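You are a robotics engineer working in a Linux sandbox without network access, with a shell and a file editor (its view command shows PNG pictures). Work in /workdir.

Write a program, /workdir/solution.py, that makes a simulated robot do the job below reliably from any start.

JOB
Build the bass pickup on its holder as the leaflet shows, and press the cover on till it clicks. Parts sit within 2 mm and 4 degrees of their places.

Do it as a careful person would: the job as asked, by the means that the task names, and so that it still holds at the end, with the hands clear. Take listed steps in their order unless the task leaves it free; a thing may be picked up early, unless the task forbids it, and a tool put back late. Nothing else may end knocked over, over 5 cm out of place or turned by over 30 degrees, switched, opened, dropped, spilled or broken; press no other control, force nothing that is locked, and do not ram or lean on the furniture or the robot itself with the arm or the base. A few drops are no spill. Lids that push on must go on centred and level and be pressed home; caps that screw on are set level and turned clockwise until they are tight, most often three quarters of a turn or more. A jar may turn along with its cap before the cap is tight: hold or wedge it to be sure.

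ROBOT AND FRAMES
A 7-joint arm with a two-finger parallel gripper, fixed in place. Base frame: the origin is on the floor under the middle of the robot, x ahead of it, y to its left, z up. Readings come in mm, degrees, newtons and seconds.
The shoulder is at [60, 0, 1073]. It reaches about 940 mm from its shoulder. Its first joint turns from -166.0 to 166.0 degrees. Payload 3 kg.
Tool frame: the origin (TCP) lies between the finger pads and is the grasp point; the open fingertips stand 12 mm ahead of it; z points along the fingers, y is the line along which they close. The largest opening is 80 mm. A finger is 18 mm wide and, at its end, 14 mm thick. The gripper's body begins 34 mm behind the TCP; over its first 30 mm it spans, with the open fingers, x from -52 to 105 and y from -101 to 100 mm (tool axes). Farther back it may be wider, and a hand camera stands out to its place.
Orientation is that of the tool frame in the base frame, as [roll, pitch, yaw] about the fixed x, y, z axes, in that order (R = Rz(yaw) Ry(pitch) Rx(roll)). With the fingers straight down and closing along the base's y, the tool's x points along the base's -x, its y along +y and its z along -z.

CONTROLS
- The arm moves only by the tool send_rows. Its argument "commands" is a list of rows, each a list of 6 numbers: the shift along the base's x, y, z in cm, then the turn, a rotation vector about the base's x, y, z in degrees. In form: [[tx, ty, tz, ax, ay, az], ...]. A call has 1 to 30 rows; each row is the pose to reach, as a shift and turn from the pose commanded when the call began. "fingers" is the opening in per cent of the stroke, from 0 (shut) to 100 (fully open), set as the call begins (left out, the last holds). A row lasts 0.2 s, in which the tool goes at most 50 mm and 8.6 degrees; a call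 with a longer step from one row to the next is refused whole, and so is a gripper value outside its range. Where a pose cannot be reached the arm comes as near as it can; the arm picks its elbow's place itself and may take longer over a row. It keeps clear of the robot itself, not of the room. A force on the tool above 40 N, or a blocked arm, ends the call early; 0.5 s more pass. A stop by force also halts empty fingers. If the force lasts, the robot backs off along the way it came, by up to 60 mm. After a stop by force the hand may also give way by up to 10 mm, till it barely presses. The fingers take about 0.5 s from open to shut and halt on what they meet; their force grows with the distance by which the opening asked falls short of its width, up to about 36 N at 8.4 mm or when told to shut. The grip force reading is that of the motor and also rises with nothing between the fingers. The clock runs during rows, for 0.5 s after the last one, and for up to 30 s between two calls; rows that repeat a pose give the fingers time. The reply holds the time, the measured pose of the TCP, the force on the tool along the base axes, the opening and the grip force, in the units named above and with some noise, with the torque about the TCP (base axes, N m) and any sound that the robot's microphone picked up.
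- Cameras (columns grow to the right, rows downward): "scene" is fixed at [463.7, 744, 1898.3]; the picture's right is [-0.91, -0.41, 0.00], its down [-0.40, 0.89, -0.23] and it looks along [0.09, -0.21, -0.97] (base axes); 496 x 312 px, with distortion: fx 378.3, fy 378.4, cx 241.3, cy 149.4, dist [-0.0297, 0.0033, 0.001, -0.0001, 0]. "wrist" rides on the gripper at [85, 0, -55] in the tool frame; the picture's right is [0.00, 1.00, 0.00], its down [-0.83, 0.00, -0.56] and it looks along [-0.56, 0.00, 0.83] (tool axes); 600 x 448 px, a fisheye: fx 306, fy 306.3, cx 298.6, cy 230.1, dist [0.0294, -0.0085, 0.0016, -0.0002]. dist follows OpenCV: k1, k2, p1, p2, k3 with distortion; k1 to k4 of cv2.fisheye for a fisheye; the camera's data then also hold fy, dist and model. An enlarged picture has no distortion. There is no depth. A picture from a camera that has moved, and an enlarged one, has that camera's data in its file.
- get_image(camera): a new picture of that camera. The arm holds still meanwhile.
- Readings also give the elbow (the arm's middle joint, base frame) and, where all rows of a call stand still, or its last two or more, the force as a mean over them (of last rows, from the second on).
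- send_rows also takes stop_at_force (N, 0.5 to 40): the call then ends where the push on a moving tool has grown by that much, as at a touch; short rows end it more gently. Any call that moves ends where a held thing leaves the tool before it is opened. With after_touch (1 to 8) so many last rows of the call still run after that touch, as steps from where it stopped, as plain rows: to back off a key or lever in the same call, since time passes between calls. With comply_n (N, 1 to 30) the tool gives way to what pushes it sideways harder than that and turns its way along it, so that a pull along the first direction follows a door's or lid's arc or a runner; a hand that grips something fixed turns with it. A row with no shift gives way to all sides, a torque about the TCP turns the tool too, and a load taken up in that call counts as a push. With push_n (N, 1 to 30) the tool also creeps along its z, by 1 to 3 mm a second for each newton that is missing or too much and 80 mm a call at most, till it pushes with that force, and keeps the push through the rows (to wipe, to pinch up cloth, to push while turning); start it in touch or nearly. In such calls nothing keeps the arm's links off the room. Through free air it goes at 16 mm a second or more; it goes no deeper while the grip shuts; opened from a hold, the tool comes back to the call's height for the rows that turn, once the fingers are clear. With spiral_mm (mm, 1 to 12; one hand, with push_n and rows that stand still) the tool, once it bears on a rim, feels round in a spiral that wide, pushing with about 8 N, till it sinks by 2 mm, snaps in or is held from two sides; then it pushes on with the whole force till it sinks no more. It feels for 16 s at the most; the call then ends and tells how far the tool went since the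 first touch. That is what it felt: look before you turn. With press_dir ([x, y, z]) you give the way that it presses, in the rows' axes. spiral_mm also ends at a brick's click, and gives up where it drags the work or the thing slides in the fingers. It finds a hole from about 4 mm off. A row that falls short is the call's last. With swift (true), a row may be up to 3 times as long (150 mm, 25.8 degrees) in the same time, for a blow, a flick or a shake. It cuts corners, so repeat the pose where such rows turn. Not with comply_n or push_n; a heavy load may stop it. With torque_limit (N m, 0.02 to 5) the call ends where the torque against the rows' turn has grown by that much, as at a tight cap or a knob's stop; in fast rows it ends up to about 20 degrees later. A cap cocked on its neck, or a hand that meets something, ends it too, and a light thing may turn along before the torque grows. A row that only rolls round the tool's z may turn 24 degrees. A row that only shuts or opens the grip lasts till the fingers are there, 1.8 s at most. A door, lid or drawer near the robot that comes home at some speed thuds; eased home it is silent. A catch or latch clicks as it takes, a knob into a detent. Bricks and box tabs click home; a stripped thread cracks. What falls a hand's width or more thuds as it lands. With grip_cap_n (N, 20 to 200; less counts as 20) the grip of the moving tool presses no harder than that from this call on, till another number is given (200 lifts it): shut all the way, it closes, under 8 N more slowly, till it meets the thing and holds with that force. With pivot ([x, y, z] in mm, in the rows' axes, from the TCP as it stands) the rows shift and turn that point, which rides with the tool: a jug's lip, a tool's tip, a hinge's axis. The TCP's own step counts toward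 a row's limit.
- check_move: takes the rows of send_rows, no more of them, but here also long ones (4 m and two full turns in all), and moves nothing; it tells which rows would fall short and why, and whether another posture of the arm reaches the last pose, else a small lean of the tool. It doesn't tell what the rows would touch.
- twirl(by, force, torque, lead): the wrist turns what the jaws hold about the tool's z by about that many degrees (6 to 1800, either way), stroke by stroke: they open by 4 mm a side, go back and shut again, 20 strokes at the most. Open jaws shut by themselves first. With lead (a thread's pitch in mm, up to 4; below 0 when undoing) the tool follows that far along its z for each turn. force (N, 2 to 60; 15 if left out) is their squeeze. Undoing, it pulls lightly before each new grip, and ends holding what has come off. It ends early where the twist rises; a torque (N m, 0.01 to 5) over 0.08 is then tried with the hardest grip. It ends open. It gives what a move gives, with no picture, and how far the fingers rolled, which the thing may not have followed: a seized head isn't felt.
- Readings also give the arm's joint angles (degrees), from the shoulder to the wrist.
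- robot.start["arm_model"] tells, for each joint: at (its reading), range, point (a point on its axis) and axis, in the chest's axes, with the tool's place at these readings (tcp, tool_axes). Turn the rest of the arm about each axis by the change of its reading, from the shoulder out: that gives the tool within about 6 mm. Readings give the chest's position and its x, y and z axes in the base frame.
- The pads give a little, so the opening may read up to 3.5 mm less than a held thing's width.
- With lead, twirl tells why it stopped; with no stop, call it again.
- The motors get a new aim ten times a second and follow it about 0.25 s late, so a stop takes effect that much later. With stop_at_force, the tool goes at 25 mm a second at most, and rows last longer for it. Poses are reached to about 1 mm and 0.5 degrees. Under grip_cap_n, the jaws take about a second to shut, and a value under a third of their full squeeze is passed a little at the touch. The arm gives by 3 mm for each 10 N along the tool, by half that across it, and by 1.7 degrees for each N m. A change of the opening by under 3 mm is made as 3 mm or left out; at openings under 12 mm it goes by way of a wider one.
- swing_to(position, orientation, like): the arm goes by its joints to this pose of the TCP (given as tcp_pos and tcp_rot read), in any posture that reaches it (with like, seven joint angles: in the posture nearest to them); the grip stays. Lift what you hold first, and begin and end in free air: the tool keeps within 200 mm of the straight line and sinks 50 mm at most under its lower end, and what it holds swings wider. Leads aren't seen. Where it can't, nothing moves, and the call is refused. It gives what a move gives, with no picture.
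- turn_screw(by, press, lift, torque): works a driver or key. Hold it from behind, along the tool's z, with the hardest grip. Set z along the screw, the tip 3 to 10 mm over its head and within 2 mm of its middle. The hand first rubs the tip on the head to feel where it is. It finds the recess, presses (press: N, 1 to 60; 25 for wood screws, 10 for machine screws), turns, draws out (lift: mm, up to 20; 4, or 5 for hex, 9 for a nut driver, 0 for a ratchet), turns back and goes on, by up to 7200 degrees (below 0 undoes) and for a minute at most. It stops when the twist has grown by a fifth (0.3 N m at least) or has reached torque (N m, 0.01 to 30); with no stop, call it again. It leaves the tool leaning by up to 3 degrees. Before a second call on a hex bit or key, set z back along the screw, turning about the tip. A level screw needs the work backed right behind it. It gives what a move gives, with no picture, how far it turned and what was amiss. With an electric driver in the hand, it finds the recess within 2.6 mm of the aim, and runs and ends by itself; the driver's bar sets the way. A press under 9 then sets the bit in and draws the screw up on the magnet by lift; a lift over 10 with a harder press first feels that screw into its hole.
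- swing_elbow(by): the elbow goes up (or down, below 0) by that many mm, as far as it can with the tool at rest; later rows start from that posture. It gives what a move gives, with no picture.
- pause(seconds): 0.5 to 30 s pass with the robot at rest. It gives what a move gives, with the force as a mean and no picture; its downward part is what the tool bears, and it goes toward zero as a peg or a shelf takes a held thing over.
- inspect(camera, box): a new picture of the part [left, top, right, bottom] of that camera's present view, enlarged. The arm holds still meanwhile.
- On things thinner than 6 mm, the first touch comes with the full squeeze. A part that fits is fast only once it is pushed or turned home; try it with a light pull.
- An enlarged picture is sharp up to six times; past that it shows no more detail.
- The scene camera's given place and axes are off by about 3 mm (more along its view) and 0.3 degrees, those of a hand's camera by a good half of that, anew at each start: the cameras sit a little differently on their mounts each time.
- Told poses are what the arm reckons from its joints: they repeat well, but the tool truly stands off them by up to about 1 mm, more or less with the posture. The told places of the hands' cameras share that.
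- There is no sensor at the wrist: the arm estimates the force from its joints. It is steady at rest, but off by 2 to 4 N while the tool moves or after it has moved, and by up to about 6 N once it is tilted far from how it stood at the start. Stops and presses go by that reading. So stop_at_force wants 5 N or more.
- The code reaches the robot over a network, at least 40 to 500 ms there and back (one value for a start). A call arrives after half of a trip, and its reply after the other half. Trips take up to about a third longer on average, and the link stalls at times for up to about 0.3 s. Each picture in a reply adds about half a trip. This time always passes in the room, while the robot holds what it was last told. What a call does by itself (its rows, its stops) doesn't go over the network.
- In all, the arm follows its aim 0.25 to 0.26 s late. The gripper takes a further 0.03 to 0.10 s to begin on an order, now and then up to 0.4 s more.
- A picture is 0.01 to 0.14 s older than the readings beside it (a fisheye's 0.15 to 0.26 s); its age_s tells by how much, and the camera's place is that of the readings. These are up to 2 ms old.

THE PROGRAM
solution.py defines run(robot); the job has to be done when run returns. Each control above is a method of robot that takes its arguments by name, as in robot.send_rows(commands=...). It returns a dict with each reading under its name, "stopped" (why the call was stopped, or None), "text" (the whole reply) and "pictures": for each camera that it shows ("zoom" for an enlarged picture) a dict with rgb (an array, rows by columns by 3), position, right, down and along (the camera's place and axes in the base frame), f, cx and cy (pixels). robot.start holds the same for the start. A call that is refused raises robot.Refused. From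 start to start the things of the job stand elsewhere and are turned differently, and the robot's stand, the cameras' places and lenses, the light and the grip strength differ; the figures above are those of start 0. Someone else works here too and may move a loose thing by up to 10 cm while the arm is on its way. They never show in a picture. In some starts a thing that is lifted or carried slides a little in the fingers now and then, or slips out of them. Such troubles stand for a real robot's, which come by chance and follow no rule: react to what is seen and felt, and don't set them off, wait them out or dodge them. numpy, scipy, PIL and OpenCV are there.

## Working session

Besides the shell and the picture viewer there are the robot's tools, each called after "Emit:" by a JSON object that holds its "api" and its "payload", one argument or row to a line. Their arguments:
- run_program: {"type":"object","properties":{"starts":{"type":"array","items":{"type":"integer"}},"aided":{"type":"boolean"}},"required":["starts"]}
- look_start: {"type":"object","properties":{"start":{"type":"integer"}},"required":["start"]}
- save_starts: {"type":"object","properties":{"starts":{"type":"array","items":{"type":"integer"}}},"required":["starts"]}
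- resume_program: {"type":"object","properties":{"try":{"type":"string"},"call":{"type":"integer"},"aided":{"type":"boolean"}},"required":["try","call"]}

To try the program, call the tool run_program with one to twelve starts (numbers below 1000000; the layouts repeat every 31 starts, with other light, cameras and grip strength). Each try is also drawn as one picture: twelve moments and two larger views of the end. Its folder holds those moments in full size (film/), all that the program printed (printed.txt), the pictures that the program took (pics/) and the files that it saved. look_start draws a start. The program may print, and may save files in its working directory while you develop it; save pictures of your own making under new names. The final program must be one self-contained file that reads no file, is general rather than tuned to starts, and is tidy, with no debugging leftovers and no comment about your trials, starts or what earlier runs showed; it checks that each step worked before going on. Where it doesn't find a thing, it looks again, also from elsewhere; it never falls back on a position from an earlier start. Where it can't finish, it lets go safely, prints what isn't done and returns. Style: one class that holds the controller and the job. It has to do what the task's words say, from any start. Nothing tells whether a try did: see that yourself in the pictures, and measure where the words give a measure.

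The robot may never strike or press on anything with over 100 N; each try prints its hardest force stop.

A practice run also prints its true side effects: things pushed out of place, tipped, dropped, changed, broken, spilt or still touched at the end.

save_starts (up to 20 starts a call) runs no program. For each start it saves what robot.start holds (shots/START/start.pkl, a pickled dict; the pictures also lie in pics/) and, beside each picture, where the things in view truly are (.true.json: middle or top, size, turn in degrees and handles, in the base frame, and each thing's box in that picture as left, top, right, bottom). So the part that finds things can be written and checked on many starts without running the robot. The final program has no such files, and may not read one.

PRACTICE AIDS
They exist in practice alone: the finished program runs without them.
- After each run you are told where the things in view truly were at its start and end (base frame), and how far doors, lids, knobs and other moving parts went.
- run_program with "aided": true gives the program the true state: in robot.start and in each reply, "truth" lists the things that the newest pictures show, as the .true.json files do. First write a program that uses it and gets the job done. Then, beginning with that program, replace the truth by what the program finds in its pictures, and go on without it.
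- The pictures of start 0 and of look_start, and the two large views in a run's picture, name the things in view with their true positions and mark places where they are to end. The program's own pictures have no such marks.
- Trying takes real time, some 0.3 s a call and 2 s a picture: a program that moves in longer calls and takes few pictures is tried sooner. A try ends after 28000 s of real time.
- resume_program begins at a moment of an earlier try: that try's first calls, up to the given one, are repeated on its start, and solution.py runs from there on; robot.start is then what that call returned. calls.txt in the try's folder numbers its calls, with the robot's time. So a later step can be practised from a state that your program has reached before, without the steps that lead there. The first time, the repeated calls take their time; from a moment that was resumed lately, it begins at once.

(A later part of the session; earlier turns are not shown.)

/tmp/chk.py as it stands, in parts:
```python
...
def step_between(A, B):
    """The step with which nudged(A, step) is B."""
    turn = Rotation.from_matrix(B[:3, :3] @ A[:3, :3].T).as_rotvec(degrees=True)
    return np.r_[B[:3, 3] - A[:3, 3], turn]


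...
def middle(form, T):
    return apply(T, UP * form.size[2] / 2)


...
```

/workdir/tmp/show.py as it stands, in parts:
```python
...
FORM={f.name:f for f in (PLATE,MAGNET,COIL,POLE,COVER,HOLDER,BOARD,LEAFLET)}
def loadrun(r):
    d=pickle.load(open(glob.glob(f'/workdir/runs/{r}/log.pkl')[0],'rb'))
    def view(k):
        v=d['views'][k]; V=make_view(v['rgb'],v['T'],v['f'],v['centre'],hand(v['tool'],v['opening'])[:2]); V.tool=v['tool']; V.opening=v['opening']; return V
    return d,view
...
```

View /workdir/runs/048_start261/film.png

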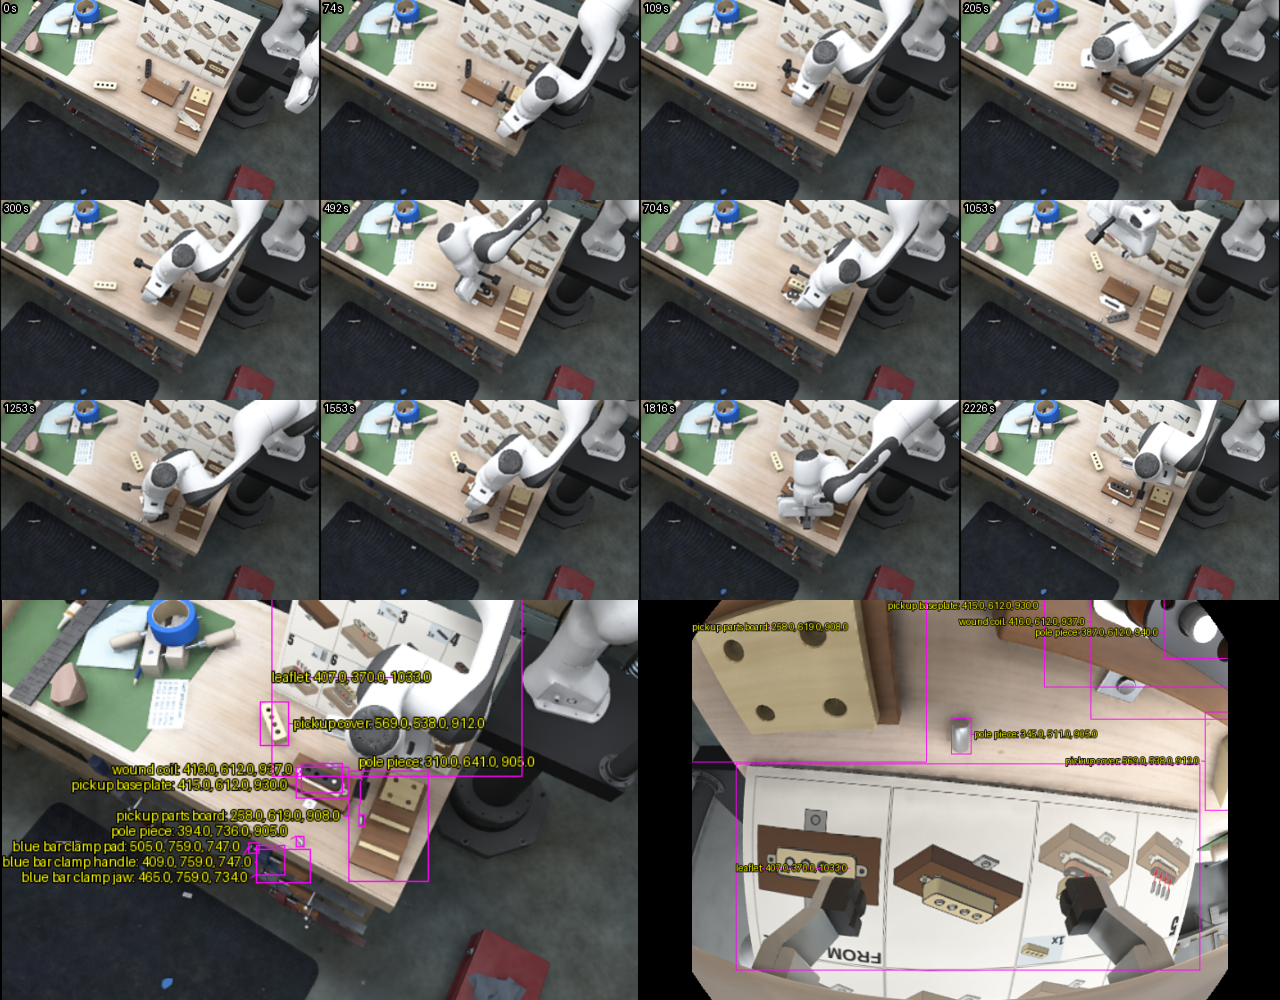

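```bash
cd /workdir/tmp; python show.py 048_start261 2 1.0 51 52 54 56; sed -n 212,218p ../runs/048_start261/log.txt | cut -c1-200; grep -n -i "slid\|slip" ../runs/048_start261/calls.txt | head
```

```text
645    sent [0. 0. 0.] err [-0.1  0.1  0.3] q [  51   46    2   77  -20   43 -130] room 12 F [ 2.7  1.5 -0.1]
646    sent [0. 0. 8.] err [-0.1 -0.  -0.4] q [  51   45    3   77  -20   44 -130] room 15 F [ 2.   1.1 -0.8]
647 TOOK cover w 30.3
649   swing [390.5 584.4 988.5 h0.0 t160.0] [  64   22    0  104  -24   48 -101] off [0. 0.] room [50. 50.]
650  fit#52 held cove v[58] 0.17 [415.8 585.0 965.0 h0.1 t6.2] d [-0.3  0.1  0.3  0.  -6.2  0. ] E [-0.4  1.1 11.6]
650  fit#53 _fit coil v[58] 0.42 [416.3 612.2 930.6 h-0.1 t0.1] d [ 0.3 -0.1 -0.   0.   0.  -0.1] E [2.3 0.2 0.4]
654    sent [  0.   0. -12.] err [ 0.1 -0.2  4.1] q [ 65  27   0  98 -25  49 -99] room 50 F [ 0.  -2.7  7. ]
```

View /workdir/tmp/a.png

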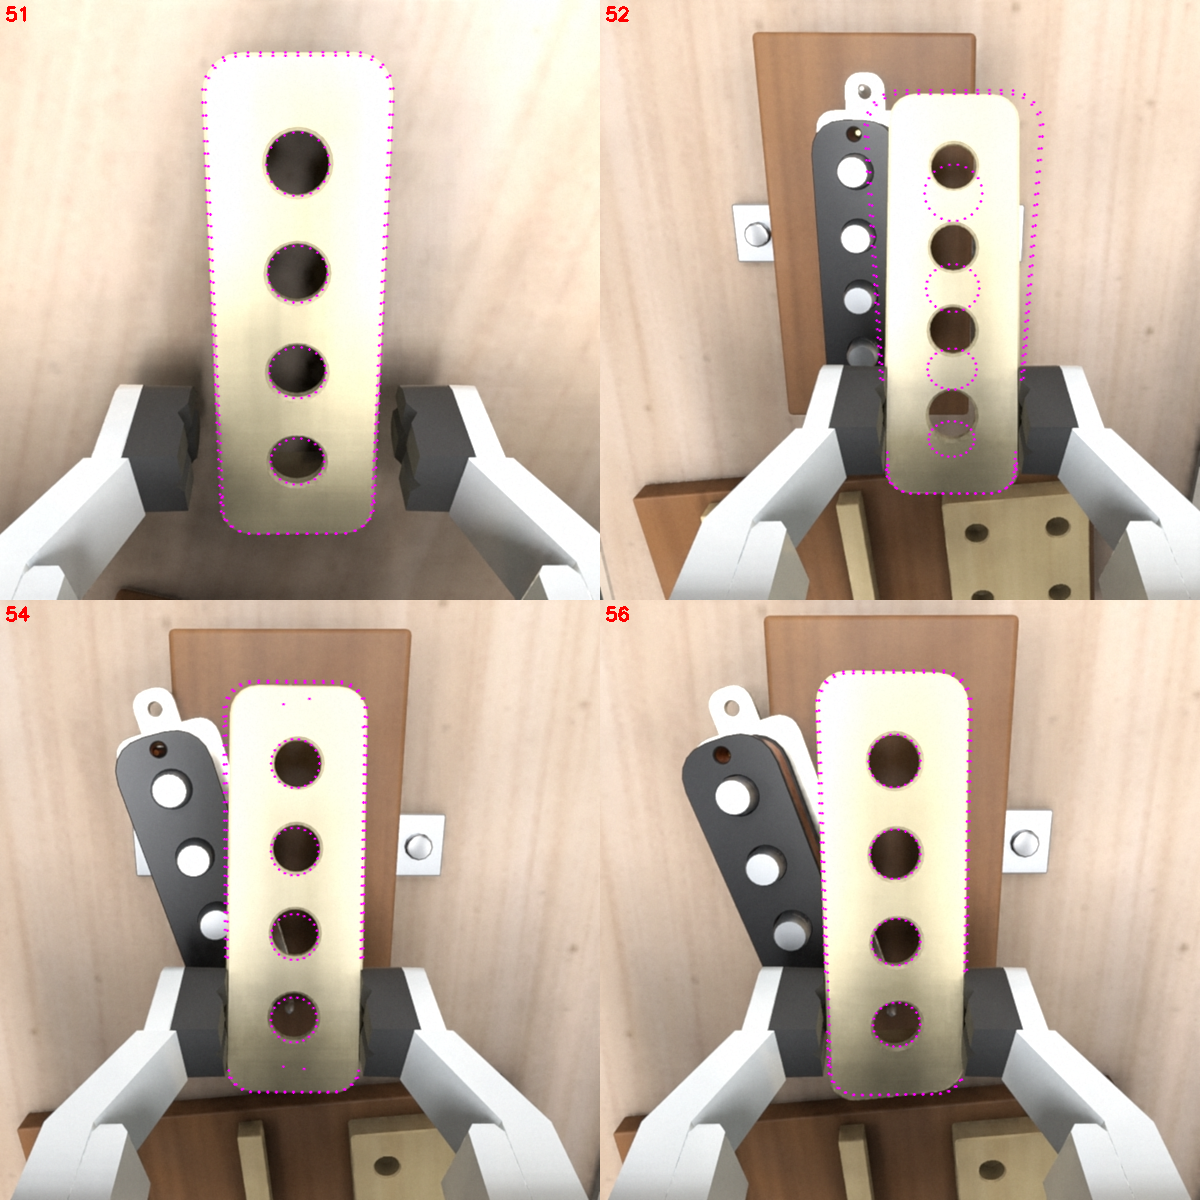

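```bash
cd /workdir/tmp; cat > t29.py <<'EOF'
from show import *
import collections
NM={'baseplate':'pickup baseplate','magnet':'bar magnet','coil':'wound coil','pole piece':'pole piece','cover':'pickup cover'}
R=collections.defaultdict(list)
for r in sorted(sum([glob.glob(f'/workdir/runs/{p}_*') for p in ('033','034','035','036','037','045','048')],[])):
    if not os.path.exists(r+'/log.pkl'): continue
    run=os.path.basename(r); d,view=loadrun(run)
    for i,f in enumerate(d['log']):
        if f['kind']=='fit_held':
            form=FORM[f['name']]
            C=[np.array(t_['centre']) for t_ in d['views'][f['views'][-1]]['truth'] or [] if t_['name']==NM[form.name] and 'centre' in t_]
            e=min([middle(form,f['T'])-x for x in C],key=norm,default=np.full(3,np.nan))
            s=step_between(f['start'],f['T'])
            R[form.name].append((round(f['score'],2),run,i,round(norm(s[:3]),1),round(norm(s[3:]),1),e.round(1).tolist()))
for n,L in R.items():
    L.sort(); print(n,len(L),'pcts',np.percentile([l[0] for l in L],[1,5,25,50]).round(2),'below SEEN',sum(l[0]<0.33 for l in L))
    for l in L[:7]: print('  low',*l)
    for l in sorted(L,key=lambda l:-l[4])[:4]: print('  turn',*l)
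    for l in sorted(L,key=lambda l:-np.nan_to_num(norm(l[5])))[:4]: print('  err',*l)
EOF
time python t29.py
```

```text
baseplate 100 pcts [0.4  0.42 0.47 0.5 ] below SEEN 1
  low 0.13 036_start194 2 1.0 0.1 [1.4, 2.5, -0.4]
  low 0.4 045_start241 2 0.4 0.3 [-0.3, 0.6, 0.4]
  low 0.41 036_start210 2 1.4 0.6 [-0.8, 0.5, -1.2]
  low 0.41 036_start210 4 0.3 0.1 [-0.7, 0.4, -1.3]
  low 0.41 036_start213 4 0.3 0.3 [-0.5, -0.1, -1.0]
  low 0.42 036_start212 2 0.4 0.2 [0.7, -0.2, -0.4]
  low 0.42 037_start228 4 0.1 0.1 [1.1, -0.2, -0.3]
  turn 0.52 037_start220 2 3.5 5.2 [0.7, 0.7, -0.4]
  turn 0.5 037_start217 2 2.0 4.3 [0.2, -0.8, -0.3]
  turn 0.46 045_start246 2 3.1 3.7 [1.3, -0.2, -1.6]
  turn 0.47 045_start247 2 1.1 2.6 [-0.3, 0.4, -0.5]
  err 0.13 036_start194 2 1.0 0.1 [1.4, 2.5, -0.4]
  err 0.42 045_start251 2 1.2 0.5 [2.2, -0.5, -1.3]
  err 0.43 037_start222 2 0.2 0.2 [-1.8, 1.5, 0.1]
  err 0.5 045_start245 2 0.1 0.1 [-1.2, 1.2, 1.2]
magnet 128 pcts [0.39 0.6  0.71 0.76] below SEEN 1
  low 0.3 036_start215 9 0.1 0.0 [-0.3, 4.5, -14.1]
  low 0.38 045_start242 19 1.5 0.6 [-0.7, 0.8, 1.0]
  low 0.41 045_start242 21 3.2 4.8 [1.7, 0.4, -0.5]
  low 0.43 045_start242 23 2.2 8.7 [0.8, 0.3, -0.3]
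  low 0.54 045_start242 25 2.7 3.8 [0.6, -0.1, 3.2]
  low 0.58 045_start242 27 0.6 1.2 [1.5, 0.3, 2.9]
  low 0.59 045_start248 11 0.0 0.1 [0.6, -1.1, -0.8]
  turn 0.43 045_start242 23 2.2 8.7 [0.8, 0.3, -0.3]
  turn 0.78 048_start260 11 1.4 7.5 [-0.5, 0.5, 0.7]
  turn 0.41 045_start242 21 3.2 4.8 [1.7, 0.4, -0.5]
  turn 0.77 037_start226 9 0.5 4.8 [-0.7, 0.5, -0.6]
  err 0.3 036_start215 9 0.1 0.0 [-0.3, 4.5, -14.1]
  err 0.58 045_start242 27 0.6 1.2 [1.5, 0.3, 2.9]
  err 0.54 045_start242 25 2.7 3.8 [0.6, -0.1, 3.2]
  err 0.75 048_start253 16 2.1 4.5 [0.3, -0.5, 2.6]
coil 105 pcts [0.41 0.44 0.49 0.52] below SEEN 0
  low 0.41 037_start217 19 0.0 0.0 [-0.6, -0.4, -1.1]
  low 0.41 037_start222 18 0.0 0.1 [-2.1, 0.5, -0.2]
  low 0.42 036_start210 21 0.1 0.0 [-0.8, 0.2, -0.1]
  low 0.42 045_start250 18 0.0 0.0 [0.1, 0.1, -1.1]
  low 0.44 036_start213 24 0.0 0.0 [1.3, 0.1, -0.3]
  low 0.44 037_start222 16 0.2 0.1 [-2.3, 1.0, -0.2]
  low 0.44 045_start245 22 0.1 0.1 [-0.4, 0.8, 0.7]
  turn 0.6 048_start257 23 1.3 2.0 [-0.6, 0.3, -0.1]
  turn 0.5 048_start256 19 3.4 1.8 [-1.0, 0.2, -0.9]
  turn 0.5 048_start259 18 3.4 1.6 [-1.5, -0.4, -2.2]
  turn 0.59 037_start218 16 3.8 1.6 [0.2, -0.0, -0.6]
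  err 0.5 048_start259 18 3.4 1.6 [-1.5, -0.4, -2.2]
  err 0.44 037_start222 16 0.2 0.1 [-2.3, 1.0, -0.2]
  err 0.41 037_start222 18 0.0 0.1 [-2.1, 0.5, -0.2]
  err 0.5 037_start226 19 0.5 0.5 [-0.9, -0.2, -1.5]
pole piece 393 pcts [0.56 0.61 0.72 0.8 ] below SEEN 0
  low 0.51 036_start210 35 0.1 0.0 [-1.1, 1.1, -1.6]
  low 0.52 045_start246 25 0.0 0.0 [-0.2, -0.1, 0.2]
  low 0.53 045_start249 32 0.3 0.1 [0.1, 0.0, -1.1]
  low 0.54 045_start246 23 0.2 0.0 [0.3, -0.2, 0.2]
  low 0.56 036_start211 27 1.2 1.2 [0.3, -0.1, 0.0]
  low 0.57 048_start255 30 0.1 0.0 [-0.3, 0.5, -0.2]
  low 0.58 037_start217 38 0.9 0.2 [-0.7, 0.2, -0.3]
  turn 0.8 045_start246 44 0.5 10.1 [0.2, 0.6, 0.9]
  turn 0.59 048_start261 124 0.7 7.0 [2.9, -1.5, 0.1]
  turn 0.64 048_start257 55 0.6 6.9 [-0.5, 2.4, -0.3]
  turn 0.7 048_start254 45 1.2 3.5 [-0.1, 0.6, -0.2]
  err 0.59 048_start261 124 0.7 7.0 [2.9, -1.5, 0.1]
  err 0.69 036_start210 47 1.7 0.6 [-1.1, 0.9, -2.1]
  err 0.64 048_start257 55 0.6 6.9 [-0.5, 2.4, -0.3]
  err 0.72 037_start222 44 0.3 0.1 [-2.0, 0.8, 0.9]
cover 100 pcts [0.25 0.32 0.38 0.41] below SEEN 10
  low 0.17 048_start261 52 0.4 6.2 [-0.4, 1.1, 11.6]
  low 0.25 048_start261 54 8.4 9.9 [-0.6, 0.4, 1.4]
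  low 0.31 036_start210 56 0.3 0.2 [-0.4, 0.8, -1.1]
  low 0.31 036_start215 57 0.3 0.0 [0.8, -0.1, -0.1]
  low 0.31 037_start228 53 0.6 0.1 [0.1, 0.3, -0.5]
  low 0.32 036_start210 54 0.2 0.2 [-0.5, -0.3, -0.4]
  low 0.32 037_start222 52 0.3 0.1 [-1.2, 1.0, -0.7]
  turn 0.25 048_start261 54 8.4 9.9 [-0.6, 0.4, 1.4]
  turn 0.17 048_start261 52 0.4 6.2 [-0.4, 1.1, 11.6]
  turn 0.37 048_start261 56 4.4 6.0 [-0.0, -1.3, -1.0]
  turn 0.57 045_start242 72 0.9 0.6 [-0.0, 0.1, 0.3]
  err 0.17 048_start261 52 0.4 6.2 [-0.4, 1.1, 11.6]
  err 0.32 037_start226 57 0.5 0.1 [-0.6, -0.2, -1.9]
  err 0.47 048_start261 66 0.3 0.1 [-1.4, -1.2, -0.7]
  err 0.4 048_start261 60 0.1 0.0 [-0.3, -1.7, -0.5]
real	0m3.452s
user	0m0.779s
sys	0m2.361s
```

```bash
cd /workdir; awk '$1>=1660' runs/048_start261/log.txt | grep -v "   sent" | cut -c1-175 | head -150
```

```text
1680   swing [360.8 702.6 955.3 h43.2 t160.0] [  68   37    0   88  -13   38 -146] off [-1.  1.] room [50. 50.]
1684   feel left -0.1 F [0.  0.2 0.8]
1685  fit#116 rest coil v[160, 161] 0.49 [370.1 711.3 899.4 h43.4 t0.0] d [-0.6 -0.  -0.8 -0.1  0.   0.2] E [-1.1  0.1 -0.8]
1688   feel left 0.2 F [-0.3 -0.2  0.6]
1692 TOOK coil w 24.1
1694   swing [401.3 583.9 973.0 h-0.2 t160.5] [  63   24    0  103  -24   47 -101] off [-2.  2.] room [50. 50.]
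1695  fit#117 held coil v[162] 0.55 [414.9 583.7 958.1 h-0.5 t0.9] d [ 0.7 -0.1  0.4  0.   0.4 -0.3] E [-1.  -0.3 -0.1]
1695  fit#118 _fit base v[162] 0.66 [414.5 611.6 921.2 h0.1 t0.5] d [-0.1 -0.2 -0.  -0.  -0.   0.4] E [-0.4  0.6 -0.7]
1700  fit#119 held coil v[163] 0.48 [415.0 611.7 941.9 h0.2 t0.5] d [ 0.1  0.   0.1 -0.  -0.  -0. ] E [-1.  -0.3 -0.3]
1700  fit#120 _fit base v[162, 163] 0.68 [414.5 611.5 921.6 h0.1 t0.5] d [-0.  -0.1  0.4 -0.  -0.  -0. ] E [-0.4  0.5 -0.3]
1710   lined [0.12, 0.24, -0.27, 0.21, 0.15, 0.03] calls 5
1712   feel left 1.6 F [0.4 0.4 2.5]
1717  fit#121 rest coil v[164] 0.57 [414.9 612.0 930.1 h0.1 t0.1] d [ 0.3  0.5  0.5  0.1 -0.4  0. ] E [-0.1  0.  -0.2]
1717 SITS coil True
1717 -- advance 3
1717 plan st55 pole piece ('[422.5 741.4 915.5 h96.3 t137.0]', 'w', 9.5, 'p', 43, 2.9, 19.5)
1726   swing [425.2 606.3 984.0 h-50.0 t169.2] [ 66  30  -6  91  -8  55 -65] off [-2.  3.] room [50. 50.]
1727   swing [439.2 612.6 996.9 h-96.8 t175.6] [ 71  33 -16  85  10  59 -30] off [ 0. -1.] room [50. 50.]
1729   swing [443.5 632.1 1024.1 h-141.7 t168.4] [ 76  36 -26  79  27  64   5] off [ 1. -1.] room [50. 50.]
1731   swing [445.4 668.1 987.9 h178.1 t157.8] [ 81  44 -36  76  50  61  37] off [ 0. -0.] room [41. 41.]
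1732   swing [449.8 705.3 970.2 h139.8 t147.6] [ 87  53 -45  74  72  58  68] off [-1.  2.] room [22. 22.]
1734   swing [448.3 744.2 970.5 h96.3 t137.0] [ 92  61 -55  71  94  55 100] off [-1.  2.] room [15. 14.]
1737   swing [396.6 738.5 970.5 h96.3 t137.0] [101  56 -55  81  94  51  98] off [-1.  3.] room [50. 50.]
1738  fit#122 rest pole v[165, 166] 0.54 [425.6 740.8 903.9 h-83.5 t90.0] d [ 0.7 -3.  -0.8 -0.   0.  -0.1] E [-0.7  0.5 -1.1]
1738 plan st56 pole piece ('[425.4 742.4 914.7 h96.2 t137.0]', 'w', 9.5, 'p', 43, 2.3, 19.5)
1754   swing [425.4 742.4 954.7 h96.2 t137.0] [ 96  60 -55  76  96  53  98] off [-1.  2.] room [32. 32.]
1758   feel left 0.4 F [-0.1 -0.5 -0.7]
1759  fit#123 rest pole v[166, 167] 0.60 [425.9 740.7 902.3 h-72.6 t90.0] d [-0.1 -0.3 -1.6 -0.  -0.  -0.1] E [-0.8  0.2 -2.7]
1761   feel left 1.6 F [0.2 3.2 3.2]
1765 TOOK pole piece w 7.8
1765 !! put_down pole piece
1770   swing [351.9 736.4 957.2 h133.4 t168.8] [100  59 -54  67  51  64  95] off [ 2. -7.] room [47. 50.]
1772   swing [336.5 715.4 959.9 h159.8 t144.0] [105  65 -55  60  12  73  89] off [ 2. -5.] room [50. 50.]
1774  fit#124 held pole v[168] 0.59 [348.4 711.3 959.6 h-20.3 t176.6] d [ 0.4 -0.  -0.6 -0.   7.   0. ] E [-3.2  0.4  0.1]
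1778   feel left 0.3 F [0.6 0.5 0.7]
1781 -- advance 3
1781 plan st57 pole piece ('[345.8 710.9 925.5 h119.8 t152.0]', 'w', 9.5, 'p', 28, 0.9, 19.5)
1786   swing [368.4 723.8 980.5 h119.8 t152.0] [ 77  43 -20  75  46  56 100] off [-1.  1.] room [46. 45.]
1789   swing [323.3 698.0 980.5 h119.8 t152.0] [ 82  35 -20  89  46  49  99] off [-1.  2.] room [50. 50.]
1791  fit#125 rest pole v[169, 170] 0.67 [339.4 714.3 917.9 h-20.7 t179.9] d [ 4.6  3.9 -1.2  0.1  0.  -0.4] E [-0.8 -0.  -0.7]
1791 plan st58 pole piece ('[340.2 713.0 924.3 h119.7 t152.0]', 'w', 9.5, 'p', 28, 0.6, 19.5)
1809   swing [340.2 713.0 964.3 h119.7 t152.0] [ 80  40 -20  83  47  51  98] off [-2.  2.] room [50. 50.]
1813   feel left 0.1 F [0.  0.6 0.2]
1814  fit#126 rest pole v[170, 171] 0.65 [339.7 714.1 898.4 h119.2 t0.1] d [-0.3 -0.2 -0.4  0.  -0.  -0.6] E [-1.1 -0.2 -1.1]
1816   feel left 0.3 F [0.1 1.1 0.4]
1820 TOOK pole piece w 8.2
1822   swing [359.5 657.0 975.3 h150.5 t154.6] [ 67  37 -10  80  34  68  74] off [ 1. -1.] room [50. 50.]
1823   swing [388.0 584.0 989.6 h-179.9 t152.0] [54 36  0 77 22 84 48] off [-1.  1.] room [50. 50.]
1825  fit#127 held pole v[172] 0.80 [385.8 583.4 964.6 h179.9 t0.1] d [ 0.3 -0.   0.6  0.  -0.   0. ] E [-0.8 -0.4 -0.9]
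1825  fit#128 _fit coil v[172] 0.56 [415.8 611.8 930.1 h0.2 t0.0] d [-0.9  0.2  0.  -0.   0.   0.1] E [-0.8  0.2 -0.1]
1829  fit#129 held pole v[173] 0.77 [387.3 611.7 948.0 h179.9 t0.2] d [ 0.1  0.  -0.1  0.   0.1 -0. ] E [-0.2  0.3 -0.5]
1829  fit#130 _fit coil v[172, 173] 0.48 [415.8 611.9 929.9 h0.2 t0.0] d [-0.1 -0.1 -0.2 -0.   0.   0. ] E [-0.8  0.1 -0.3]
1832   lined [0.04, -0.11, -0.24, -0.13, -0.15, 0.2] calls 1
1835   feel left 0.6 F [-1.   0.4  5.7]
1841  fit#131 rest pole v[174] 0.85 [387.8 611.5 930.0 h-179.8 t0.0] d [-0.5  0.3  0.1  0.  -0.  -0. ] E [-0.8  0.5 -0.5]
1841 SITS pole piece True
1841 -- advance 4
1841 plan st59 pole piece ('[401.8 694.1 914.1 h72.1 t170.0]', 'w', 9.5, 'p', 10, 2.2, 19.5)
1850   swing [398.9 622.2 995.8 h-136.3 t157.4] [55 42  2 67 18 84 11] off [-2.  2.] room [47. 50.]
1852   swing [407.2 633.6 996.1 h-97.2 t162.7] [ 56  41   2  68  15  79 -29] off [ 0. -0.] room [49. 48.]
1853   swing [414.8 645.8 998.6 h-56.2 t167.7] [ 58  41   1  68  11  74 -70] off [-2.  3.] room [50. 50.]
1855   swing [421.0 658.9 986.7 h-13.2 t171.6] [  59   42    1   70    8   68 -110] off [-2.  3.] room [49. 50.]
1857   swing [425.0 672.3 976.9 h29.0 t172.7] [  60   42    0   72    5   61 -151] off [-2.  2.] room [47. 49.]
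1859   swing [426.5 686.1 969.1 h72.1 t170.0] [  62   42    0   73    2   54 -192] off [-2.  4.] room [43. 45.]
1862   swing [377.0 702.1 969.1 h72.1 t170.0] [  65   41    0   76    1   53 -187] off [-3.  4.] room [50. 50.]
1863  fit#132 rest pole v[175, 176] 0.62 [405.7 692.2 904.6 h-98.4 t90.0] d [ 2.3 -4.3 -0.1 -0.   0.   7.5] E [-0.6  0.4 -0.4]
1863 plan st60 pole piece ('[406.2 695.1 914.0 h79.7 t170.0]', 'w', 9.5, 'p', 10, 1.9, 19.5)
1880   swing [406.2 695.1 954.0 h79.7 t170.0] [  49   45   20   74  -14   54 -190] off [-2.  3.] room [37. 35.]
1884   feel left -0.1 F [ 0.8  0.6 -1. ]
1886  fit#133 rest pole v[176, 177] 0.73 [405.8 692.6 904.8 h-100.0 t90.0] d [ 0.4  0.   0.2  0.  -0.   0.1] E [-0.1  0.5 -0.2]
1888   feel left 0.2 F [ 1.1  0.5 -1.1]
1892 TOOK pole piece w 8.2
1892 !! put_down pole piece
1898   swing [381.7 661.5 972.7 h41.5 t175.3] [  51   38   18   81  -14   58 -150] off [ 0. -0.] room [50. 50.]
1899   swing [365.0 619.8 980.0 h2.1 t176.3] [  55   30   12   90  -11   61 -111] off [ 0. -0.] room [50. 50.]
1901   swing [353.4 571.9 965.7 h-38.5 t173.3] [ 59  25   6 100  -9  60 -72] off [ 0. -0.] room [50. 50.]
1901   stop [343.2 520.1 955.2] F [-0.3 -0.1  1.1] w 0.0 ing left the tool
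1903 !! Trying again: the part slipped out of the fingers.
1909   swing [320.8 606.3 1030.7 h-20.0 t160.0] [ 72  22   0  96 -22  65 -78] off [-3.  3.] room [50. 50.]
1912   swing [338.6 655.2 1030.7 h-20.0 t160.0] [ 72  32   0  80 -21  70 -81] off [-3.  4.] room [50. 50.]
1913  fit#134 rest pole v[178, 179] 0.86 [386.5 612.1 929.6 h-179.8 t0.0] d [-0.9  0.  -0.3 -0.   0.  -0. ] E [-0.5 -0.1 -0.8]
1913 SITS pole piece True
1916   swing [376.5 611.9 1047.4 h-69.8 t162.3] [ 78  30 -15  81 -10  74 -43] off [-2.  2.] room [50. 50.]
1918   swing [407.1 572.9 1085.4 h-117.6 t167.2] [ 88  28 -33  83   2  77  -6] off [-1.  1.] room [50. 50.]
1920   swing [430.2 537.0 1138.2 h-164.7 t175.3] [ 97  26 -51  84  15  81  31] off [ 1. -2.] room [50. 50.]
1921   swing [447.5 501.9 1201.2 h149.3 t173.5] [106  23 -69  85  28  84  68] off [ 0. -0.] room [50. 50.]
1923   swing [461.6 463.7 1271.3 h104.8 t160.0] [115  21 -87  86  41  87 104] off [-0. -3.] room [50. 50.]
1929 survey v180 cove[567.4 535.8 900.0 h140.1 t0.1]0.36 pole[405.2 711.9 904.7 h-120.1 t90.0]0.17 pole[354.1 500.9 904.7 h-85.9 t90.0]0.13 pole[415.4 652.2 903.0 h-0.0 t0.0]0
1929 -- advance 4
1929 plan st62 pole piece ('[410.0 720.1 915.5 h59.5 t152.0]', 'w', 9.5, 'p', 28, 1.7, 19.5)
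1938   swing [473.8 503.1 1228.3 h149.4 t163.6] [110  28 -80  86  42  81  61] off [ 1. -2.] room [50. 50.]
1940   swing [482.1 540.6 1183.2 h-168.2 t164.8] [104  30 -70  86  38  72  19] off [-0.  1.] room [50. 50.]
1942   swing [485.3 576.7 1136.6 h-122.4 t163.9] [ 99  32 -60  86  35  64 -23] off [ 1. -2.] room [50. 50.]
1944   swing [482.4 611.3 1089.8 h-75.5 t161.7] [ 94  34 -50  86  31  55 -64] off [ 0. -0.] room [50. 50.]
1946   swing [472.6 644.6 1044.8 h-31.8 t159.0] [  89   37  -40   86   28   46 -106] off [-1.  2.] room [50. 50.]
1948   swing [455.8 676.5 1004.1 h11.6 t155.8] [  84   39  -30   86   24   37 -147] off [-2.  3.] room [50. 50.]
1950   swing [432.4 706.9 970.5 h59.5 t152.0] [  79   41  -20   86   21   28 -189] off [-2.  3.] room [50. 50.]
1953   swing [387.6 733.3 970.5 h59.5 t152.0] [  82   42  -20   84   17   29 -182] off [-2.  2.] room [50. 50.]
1954  fit#135 rest pole v[184, 185] 0.54 [403.0 716.2 903.4 h-123.1 t90.0] d [ 2.6  4.1 -1.3 -0.   0.  -4.6] E [-0.3  0.5 -1.6]
1954 plan st63 pole piece ('[408.4 723.9 914.2 h54.9 t152.0]', 'w', 9.5, 'p', 28, 1.8, 14.5)
1969   swing [408.4 723.9 954.2 h54.9 t152.0] [  81   43  -20   84   15   27 -177] off [-1.  1.] room [49. 49.]
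1973   feel left 0.2 F [ 0.3  1.3 -0.1]
1975  fit#136 rest pole v[185, 186] 0.59 [402.9 716.1 903.2 h-126.6 t90.0] d [-0.1 -0.  -0.3  0.   0.  -0.5] E [-0.4  0.4 -1.8]
1977   feel left 1.0 F [0.9 1.4 1.2]
1981 TOOK pole piece w 8.2
1981 !! put_down pole piece
1986   swing [366.0 723.7 954.8 h28.6 t157.9] [  84   43  -20   80   -1   41 -137] off [-0.  0.] room [50. 50.]
1988   swing [345.0 712.3 955.5 h-0.2 t152.0] [ 87  44 -20  77 -16  54 -97] off [-1.  1.] room [50. 50.]
1989  fit#137 held pole v[187] 0.76 [335.6 712.5 944.6 h165.3 t90.3] d [ 0.3 -0.1  0.7  0.   0.4 -0.1] E [-0.9  0.5 -1.4]
1993   feel left -0.1 F [0.5 2.  0. ]
1996 -- advance 4
1996 plan st64 pole piece ('[337.2 712.3 915.5 h-0.2 t137.0]', 'w', 9.5, 'p', 43, 1.4, 19.5)
2002   swing [337.1 686.3 970.5 h-0.2 t137.0] [ 91  38 -20  88 -39  52 -80] off [ 2. -2.] room [50. 50.]
2005   swing [337.3 738.3 970.5 h-0.2 t137.0] [ 90  48 -20  70 -33  57 -85] off [ 1. -2.] room [36. 36.]
2006  fit#138 rest pole v[188, 189] 0.60 [335.6 712.8 904.4 h1.1 t90.0] d [ 0.   0.4 -0.3  0.  -0.   0. ] E [-0.9 -0.3 -0.6]
2006 plan st65 pole piece ('[337.2 712.8 915.2 h-0.2 t137.0]', 'w', 9.5, 'p', 43, 1.4, 19.5)
2022   swing [337.2 712.8 955.2 h-0.2 t137.0] [ 91  44 -20  80 -36  53 -82] off [ 2. -2.] room [50. 50.]
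2026   feel left -0.2 F [ 0.8  1.1 -0.4]
2027  fit#139 rest pole v[189, 190] 0.75 [335.5 712.6 903.4 h-179.7 t90.0] d [-0.1 -0.2 -1.  -0.   0.  -0. ] E [-1.  -0.4 -1.6]
2029   feel left 0.5 F [0.4 1.  0.4]
2033 TOOK pole piece w 8.2
2033 !! put_down pole piece
2033   stop [360.1 701.8 971.6] F [1.2 0.3 0.9] w 0.0 ing left the tool
2039 !! Trying again: the part slipped out of the fingers.
2044   swing [322.9 629.4 1030.7 h-40.0 t160.0] [ 72  31   0  81 -19  77 -62] off [-1.  2.] room [50. 50.]
2048   swing [356.4 669.2 1030.7 h-40.0 t160.0] [ 71  43   0  61 -19  84 -66] off [-1.  1.] room [43. 44.]
2049  fit#140 rest pole v[191, 192] 0.92 [386.7 612.2 929.6 h-179.8 t0.0] d [-0.8 -0.1 -0.3 -0.   0.  -0. ] E [-0.4 -0.1 -0.9]
2049 SITS pole piece True
2052   swing [409.5 631.7 1103.5 h-3.5 t175.4] [  49   33   19   69  -15   79 -108] off [-1.  2.] room [50. 50.]
2054   swing [434.9 589.8 1196.1 h34.2 t168.5] [  28   23   37   77  -11   74 -151] off [-1.  2.] room [50. 50.]
2056   swing [430.5 552.9 1271.3 h74.8 t160.0] [   7   13   55   84   -6   69 -194] off [-2.  3.] room [50. 50.]
2062 survey v193 cove[566.5 536.5 900.0 h140.2 t0.0]0.36 pole[398.8 726.3 904.7 h-35.9 t90.0]0.17 pole[351.0 501.6 904.7 h84.2 t90.0]0.11 pole[313.4 631.4 904.7 h-72.3 t90.0]0
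2062 -- advance 4
2062 plan st67 pole piece None
2067   swing [420.4 625.2 1127.4 h65.3 t160.4] [  35   22   29   90   -5   52 -184] off [-2.  2.] room [50. 50.]
2069   swing [384.9 665.4 996.0 h60.0 t160.0] [  64   29    0   96   -2   36 -174] off [-3.  3.] room [50. 50.]
2072   swing [339.9 691.4 996.0 h60.0 t160.0] [  68   30    0   94   -5   36 -168] off [-0.  0.] room [50. 50.]
2073  fit#141 rest pole v[197, 198] 0.49 [401.4 729.9 904.6 h148.5 t90.0] d [ 4.4 -0.4 -0.1  0.  -0.   3.7] E [-1.2  0.1 -0.4]
2073 plan st68 pole piece None
2073 !! Trying again: the pole piece cannot be reached.
2089   swing [320.5 553.3 1271.3 h74.8 t160.0] [  64   -2    0   98    4   65 -192] off [-3.  3.] room [50. 50.]
2095 survey v199 cove[566.1 536.1 900.0 h140.1 t0.0]0.35 pole[350.9 501.8 904.7 h-96.1 t90.0]0.19 pole[398.5 725.9 904.7 h-35.2 t90.0]0.08 pole[403.4 645.2 926.7 h96.7 t90.0]0
2095 -- advance 4
2095 plan st70 pole piece ('[352.0 511.4 915.5 h-96.1 t152.0]', 'w', 9.5, 'p', 28, 1.1, 19.5)
2104   swing [326.9 558.1 1190.0 h31.5 t171.8] [  62    5    2   97    1   70 -148] off [-2.  2.] room [50. 50.]
2106   swing [329.4 552.3 1111.6 h-10.9 t176.1] [  63   12    1   96   -2   76 -104] off [-1.  1.] room [50. 50.]
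2108   swing [328.9 537.2 1038.0 h-52.5 t164.1] [ 64  20   1  94  -5  81 -60] off [ 1. -1.] room [50. 50.]
2110   swing [326.1 514.2 970.5 h-96.1 t152.0] [ 66  27   0  93  -8  87 -16] off [ 2. -3.] room [50. 50.]
2112   swing [377.8 508.6 970.5 h-96.1 t152.0] [ 61  31   0  88 -10  88 -20] off [ 1. -1.] room [50. 50.]
2114  fit#142 rest pole v[203, 204] 0.53 [357.1 503.8 904.5 h91.8 t90.0] d [-2.6  5.9 -0.2 -0.   0.   7.8] E [-0.3 -0.2 -0.5]
```

```bash
cd /workdir; for f in runs/03[3-7]_*/log.txt runs/045_*/log.txt runs/048_*/log.txt; do grep -B4 "slipped out" $f | grep -v "   sent" | cut -c1-130 | sed "s|^|$(basename $(dirname $f)) |" ; done | head -70
```

```text
036_start209 190   feel left 0.1 F [-0.4  0.9  1.7]
036_start209 192  fit#15 rest coil v[20, 21] 0.55 [420.3 547.1 899.9 h-171.9 t0.0] d [-0.6 -0.1 -0.2 -0.   0.1 -0. ] E [-0.3 -0.1 -0.3]
036_start209 195   feel left -0.1 F [-2.5  1.4  2.1]
036_start209 197   stop [421.7 546.8 970.9] F [-0.7  1.  -0.6] w 0.0 row 3: the held thing left the tool
036_start209 198 !! Trying again: the part slipped out of the fingers.
037_start226 560   feel left -0.6 F [-0.6  1.  -1. ]
037_start226 563 TOOK cover w 30.0
037_start226 563   stop [617.6 431.1 982. ] F [-0.4 -0.4 -0.4] w 0.0 ing left the tool
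037_start226 565 !! Trying again: the part slipped out of the fingers.
045_start247 185   feel left -0.3 F [-0.3 -1.4  0.2]
045_start247 186  fit#15 rest coil v[20, 21] 0.62 [490.1 524.3 899.9 h-140.4 t0.2] d [-0.3  0.3  0.5 -0.  -0.1 -0.1] E [-0.2 -0.2 -0.3]
045_start247 189   feel left 0.0 F [ 0.4 -1.3  0. ]
045_start247 191   stop [481.4 516.9 968.6] F [-0.2  0.6 -1.7] w 0.0 row 3: the held thing left the tool
045_start247 192 !! Trying again: the part slipped out of the fingers.
048_start257 454   feel left 0.2 F [0.3 0.1 1.5]
048_start257 455  fit#36 rest pole v[42, 43] 0.73 [620.7 401.1 899.9 h-15.2 t0.0] d [-0.3 -0.1 -0.3 -0.  -0.  -0.1] E [-0.3 -0.   0.4]
048_start257 457   feel left 0.4 F [0.4 0.4 1.2]
048_start257 460   stop [619.  401.  978.1] F [0.6 1.  2.1] w 0.0 row 3: the held thing left the tool
048_start257 460 !! Trying again: the part slipped out of the fingers.
048_start261 1032   feel left 0.4 F [-0.4  0.7  1.7]
048_start261 1034  fit#82 rest base v[100, 101] 0.61 [409.7 644.2 921.1 h17.0 t0.9] d [-0.3  0.   0.2  0.   0.8 -0.2] E [-1.1  0.6 -0.8]
048_start261 1037   feel left 0.7 F [0.1 0.3 1.9]
048_start261 1039   stop [430.6 650.8 991.2] F [ 0.3  0.3 -0.6] w 0.0 row 3: the held thing left the tool
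048_start261 1041 !! Trying again: the part slipped out of the fingers.
048_start261 --
048_start261 1898   swing [381.7 661.5 972.7 h41.5 t175.3] [  51   38   18   81  -14   58 -150] off [ 0. -0.] room [50. 50.]
048_start261 1899   swing [365.0 619.8 980.0 h2.1 t176.3] [  55   30   12   90  -11   61 -111] off [ 0. -0.] room [50. 50.]
048_start261 1901   swing [353.4 571.9 965.7 h-38.5 t173.3] [ 59  25   6 100  -9  60 -72] off [ 0. -0.] room [50. 50.]
048_start261 1901   stop [343.2 520.1 955.2] F [-0.3 -0.1  1.1] w 0.0 ing left the tool
048_start261 1903 !! Trying again: the part slipped out of the fingers.
048_start261 --
048_start261 2029   feel left 0.5 F [0.4 1.  0.4]
048_start261 2033 TOOK pole piece w 8.2
048_start261 2033 !! put_down pole piece
048_start261 2033   stop [360.1 701.8 971.6] F [1.2 0.3 0.9] w 0.0 ing left the tool
048_start261 2039 !! Trying again: the part slipped out of the fingers.
```

```bash
cd /workdir; awk '$1>=2114' runs/048_start261/log.txt | cut -c1-185 | head -60; echo; awk '$1>=1041 && $1<=1420' runs/048_start261/log.txt | grep -v swing | cut -c1-175 | head -60
```

```text
2114  fit#142 rest pole v[203, 204] 0.53 [357.1 503.8 904.5 h91.8 t90.0] d [-2.6  5.9 -0.2 -0.   0.   7.8] E [-0.3 -0.2 -0.5]
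2114 plan st71 pole piece ('[356.8 513.3 915.3 h-88.3 t152.0]', 'w', 9.5, 'p', 28, 0.7, 19.5)
2132   swing [356.8 513.3 955.3 h-88.3 t152.0] [ 64  30   0  92 -13  84 -23] off [-0.  0.] room [50. 50.]
2136   feel left -0.3 F [-0.5  0.1  1.7]
2137  fit#143 rest pole v[204, 205] 0.59 [356.3 523.6 903.1 h90.8 t90.0] d [-0.8 -0.2 -1.5  0.  -0.  -0. ] E [-1.  -0.4 -1.9]
2139   feel left 0.9 F [-0.6 -0.4  4.4]
2143 TOOK pole piece w 8.2
2143 !! put_down pole piece
2147   swing [344.2 512.4 955.5 h-80.2 t152.0] [ 66  27   0  96 -15  81 -28] off [-2.  2.] room [50. 50.]
2148  fit#144 held pole v[206] 0.58 [342.8 521.6 944.2 h99.9 t90.2] d [ 0.5 -0.1  0.3 -0.   0.3 -0.1] E [-0.3 -0.5 -0.8]
2152   feel left 0.3 F [0.1 0.8 1.2]
2156 -- advance 4
2156 plan st72 pole piece ('[343.1 519.0 915.6 h99.8 t148.0]', 'w', 9.5, 'p', -32, 4.1, 19.5)
2162   swing [336.9 514.2 996.6 h-28.3 t147.5] [ 55  28  16  89 -23  93 -71] off [-1.  2.] room [50. 50.]
2164   swing [339.9 516.5 971.7 h12.2 t144.9] [  45   34   29   87  -31   96 -112] off [-1.  1.] room [50. 50.]
2166   swing [349.0 520.3 962.4 h51.4 t145.1] [  36   40   42   85  -38   99 -153] off [-1.  2.] room [50. 50.]
2168   swing [368.7 523.4 970.6 h99.8 t148.0] [  27   46   55   83  -46  102 -193] off [-1.  1.] room [40. 37.]
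2171   swing [317.5 514.6 970.6 h99.8 t148.0] [  27   41   55   92  -41   98 -189] off [-3.  4.] room [50. 48.]
2172  fit#145 rest pole v[207, 208] 0.64 [344.0 521.3 905.4 h-81.1 t90.0] d [-0.6 -1.3  0.6  0.   0.  -0.6] E [0.  0.5 0.4]
2172 plan st73 pole piece ('[344.5 518.2 916.1 h99.2 t153.0]', 'w', 9.5, 'p', -27, 3.1, 19.5)
2189   swing [344.5 518.2 956.1 h99.2 t153.0] [  23   41   55   93  -42   92 -191] off [-2.  3.] room [43. 38.]
2191    sent [  0.   0. -16.] err [ 0.5  0.2 -0.1] q [  22   44   57   93  -45   92 -189] room 29 F [0.5 0.9 0.2]
2193    sent [  0.   0. -22.] err [0.2 0.2 0. ] q [  22   46   56   94  -46   90 -188] room 15 F [0.1 0.  1.3]
2193   feel left 0.0 F [0.1 0.  1.3]
2195  fit#146 rest pole v[208, 209] 0.83 [347.2 502.4 905.0 h-79.7 t90.1] d [-0.2 -0.2 -0.4 -0.   0.1  0.1] E [-0.2  0.4  0. ]
2197    sent [ 0.2 -0.1 -2.4] err [-0.   0.4 -0.2] q [  22   46   56   94  -46   90 -188] room 13 F [-0.4  0.3  0.9]
2197   feel left -0.2 F [-0.4  0.3  0.9]
2198    sent [0. 0. 0.] err [-0.   0.4  0.1] q [  22   46   56   94  -46   90 -188] room 13 F [-0.3  0.1  1.1]
2200    sent [0. 0. 8.] err [ 0.2 -0.1 -0.2] q [  22   46   56   94  -46   91 -188] room 18 F [0.5 0.3 0.7]
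2201 TOOK pole piece w 7.8
2201 !! put_down pole piece
2201 !! Trying again: there is no clear way for the arm.
2207 -- advance 4
2207 !! put_down pole piece
2207 !! Trying again: there is no clear way for the arm.
2207 !! Giving up: there is no clear way for the arm. Not done: seat the pole piece, seat the pole piece, seat the pole piece, seat the cover, press the cover home.
2207 !! put_down pole piece
2220    sent [  0.    0.  -79.5] err [0.4 0.2 0.3] q [  23   46   55   94  -46   90 -188] room 15 F [0.5 1.6 2.5]
2220   feel left 0.3 F [0.5 1.6 2.5]
2221    sent [0. 0. 0.] err [0.4 0.2 0.3] q [  23   46   55   94  -46   90 -188] room 14 F [0.  1.5 1.6]
2223    sent [ 0.  0. 24.] err [-0.1  0.  -0.5] q [  22   44   56   93  -44   91 -189] room 29 F [-0.4  1.3  0.1]
2226 !! built 4 real 3829s cpu 933s views 210

1041 !! Trying again: the part slipped out of the fingers.
1053 survey v102 cove[566.4 537.0 900.0 h139.9 t0.0]0.36 pole[422.6 739.5 904.7 h-83.8 t90.0]0.15 pole[401.0 691.5 904.7 h-108.6 t90.0]0.15 pole[313.3 631.2 904.7 h107.2 t90.0
1053 -- advance 0
1053 plan st33 baseplate ('[455.5 669.7 923.3 h44.7 t170.0]', 'w', 3, 'p', 10, 1.1, 13)
1068  fit#83 rest base v[106, 107] 0.55 [418.9 671.1 904.1 h-0.4 t14.5] d [ 1.5 -0.9  1.1 -9.8 10.6  0. ] E [-0.6  0.8 -0.1]
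1068 plan st34 baseplate ('[441.4 675.3 920.7 h7.2 t149.2]', 'w', 16.9, 'p', 27, 5.0, 21.9)
1102   stop [442.  675.2 930. ] F [0.8 0.4 1.3] w 22.1 row 8: the force on the tool changed by as much as was asked
1105   feel left 7.3 F [0.8 0.4 1.3]
1106  fit#84 rest base v[107, 108] 0.54 [419.0 671.2 904.3 h-0.2 t14.3] d [ 0.1  0.1  0.2  0.2 -0.3  0.1] E [-1.   0.2  0.2]
1106   stop [441.8 675.1 930. ] F [0.9 0.6 1.2] w 22.1 row 4: the force on the tool changed by as much as was asked
1110   feel left 9.0 F [0.9 0.6 1.2]
1110 !! Trying again: something keeps the fingers from the baseplate.
1126 survey v109 cove[566.9 536.0 900.0 h140.2 t0.1]0.36 pole[404.7 713.0 904.7 h59.1 t90.0]0.15 pole[424.4 738.2 904.7 h-72.8 t90.0]0.12 pole[403.6 690.0 904.7 h-97.1 t90.0]0
1126 -- advance 0
1126 plan st36 baseplate ('[377.3 667.1 923.4 h0.1 t170.0]', 'w', 3, 'p', 10, 1.6, 8)
1143  fit#85 rest base v[113, 114] 0.57 [418.8 671.3 903.5 h-0.2 t14.3] d [  1.4   4.1   0.5 -14.3   0.4  -0.3] E [-1.2  0.3 -0.7]
1143 plan st37 baseplate ('[439.9 675.5 920.3 h9.9 t141.9]', 'w', 16.9, 'p', 36, 4.1, 21.9)
1179   stop [439.8 676.  930.3] F [1.8 0.5 1.7] w 22.4 row 8: the force on the tool changed by as much as was asked
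1181   feel left 8.0 F [1.8 0.5 1.7]
1183  fit#86 rest base v[114, 115] 0.55 [418.9 671.1 902.7 h-0.3 t15.1] d [ 0.1 -0.3 -0.8 -0.8  0.7 -0.1] E [-1.   0.2 -1.5]
1183   stop [439.6 676.1 930.2] F [1.2 1.4 1.1] w 22.4 row 4: the force on the tool changed by as much as was asked
1186   feel left 11.0 F [1.2 1.4 1.1]
1186 !! Trying again: something keeps the fingers from the baseplate.
1204 survey v116 cove[566.1 536.8 900.0 h140.1 t0.0]0.36 pole[424.1 739.3 904.7 h-72.3 t90.0]0.14 pole[404.4 712.5 904.7 h-120.0 t90.0]0.13 pole[414.4 563.6 903.0 h-0.0 t0.0]0
1204 -- advance 0
1204 plan st39 baseplate ('[456.6 670.5 923.4 h45.1 t170.0]', 'w', 3, 'p', 10, 1.3, 13)
1221  fit#87 rest base v[120, 121] 0.56 [418.6 670.9 904.0 h-0.3 t14.6] d [ 0.1 -0.4  1.  -9.9 10.7 -0.4] E [-1.   0.9 -0.1]
1221 plan st40 baseplate ('[397.5 675.4 921.0 h7.3 t149.1]', 'w', 16.9, 'p', 28, 5.8, 21.9)
1257   stop [397.2 675.3 930.2] F [0.3 1.4 1.2] w 22.1 row 8: the force on the tool changed by as much as was asked
1259   feel left 7.2 F [0.3 1.4 1.2]
1260  fit#88 rest base v[121, 122] 0.53 [418.7 671.0 904.2 h-0.3 t14.6] d [ 0.1  0.1  0.2 -0.  -0.1  0. ] E [-1.2  0.   0. ]
1260   stop [397.1 675.5 930.1] F [0.5 1.8 0.4] w 22.1 row 4: the force on the tool changed by as much as was asked
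1264   feel left 9.0 F [0.5 1.8 0.4]
1264 !! Trying again: something keeps the fingers from the baseplate.
1278 survey v123 cove[566.1 535.8 900.0 h140.0 t0.1]0.36 pole[424.0 738.0 904.7 h-72.5 t90.0]0.15 pole[403.1 689.5 904.7 h83.2 t90.0]0.10 pole[401.2 714.3 904.7 h60.3 t90.0]0.
1278 -- advance 0
1278 plan st42 baseplate ('[376.3 668.5 923.3 h-0.1 t170.0]', 'w', 3, 'p', 10, 1.2, 13)
1294  fit#89 rest base v[127, 128] 0.54 [418.8 671.3 903.6 h-0.3 t14.7] d [  2.4   2.9   0.6 -14.7   0.2  -0.2] E [-1.2  0.4 -0.6]
1294 plan st43 baseplate ('[439.9 675.6 920.5 h10.1 t141.6]', 'w', 16.9, 'p', 36, 3.8, 21.9)
1327   stop [439.3 675.6 930. ] F [1.1 2.7 0.4] w 22.1 row 8: the force on the tool changed by as much as was asked
1330   feel left 7.5 F [1.1 2.7 0.4]
1331  fit#90 rest base v[128, 129] 0.57 [418.9 671.0 902.8 h-0.4 t15.9] d [ 0.1 -0.3 -0.8 -1.3  0.6 -0.1] E [-0.9  0.2 -1.4]
1331   stop [439.5 675.8 930. ] F [1.3 2.  0. ] w 22.1 row 4: the force on the tool changed by as much as was asked
1334   feel left 10.7 F [1.3 2.  0. ]
1334 !! Trying again: something keeps the fingers from the baseplate.
1352 survey v130 cove[566.7 537.1 900.0 h140.1 t0.0]0.36 pole[404.0 713.5 904.7 h55.4 t90.0]0.19 pole[404.1 691.1 904.7 h-105.8 t90.0]0.18 pole[313.0 631.7 904.7 h-71.8 t90.0]
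1352 -- advance 0
1352 plan st45 baseplate ('[377.2 669.3 923.4 h45.5 t170.0]', 'w', 3, 'p', 10, 1.3, 13)
1368  fit#91 rest base v[134, 135] 0.56 [418.6 670.7 903.6 h-0.2 t13.9] d [ 1.3 -0.9  0.5 -9.6 10.1 -0.7] E [-1.2  0.8 -0.6]
1368 plan st46 baseplate ('[378.6 675.0 924.6 h47.3 t166.3]', 'w', 3, 'p', 10, 1.6, 8)
1404   feel left -0.4 F [1.  1.7 0.1]
1405  fit#92 rest base v[135, 136] 0.64 [418.8 670.7 903.6 h179.9 t13.6] d [ 0.2 -0.2  0.1 -0.  -0.5  0.2] E [-1.1  0.6 -0.5]
1409   feel left -0.4 F [1.  1.6 0. ]
1412 TOOK baseplate w 2.0
1412 !! put_down baseplate
1417  fit#93 held base v[137] 0.49 [566.3 635.5 939.9 h174.8 t0.4] d [-0.2  0.2 -0.2  0.1 -0.1 -0.1] E [-0.9  0.  -1. ]
1419    sent [  0.    0.2 -29.5] err [-0.4 -0.1  0. ] q [  54   43    1   82   -9   36 -160] room 20 F [ 1.6  1.  -1.9]
```

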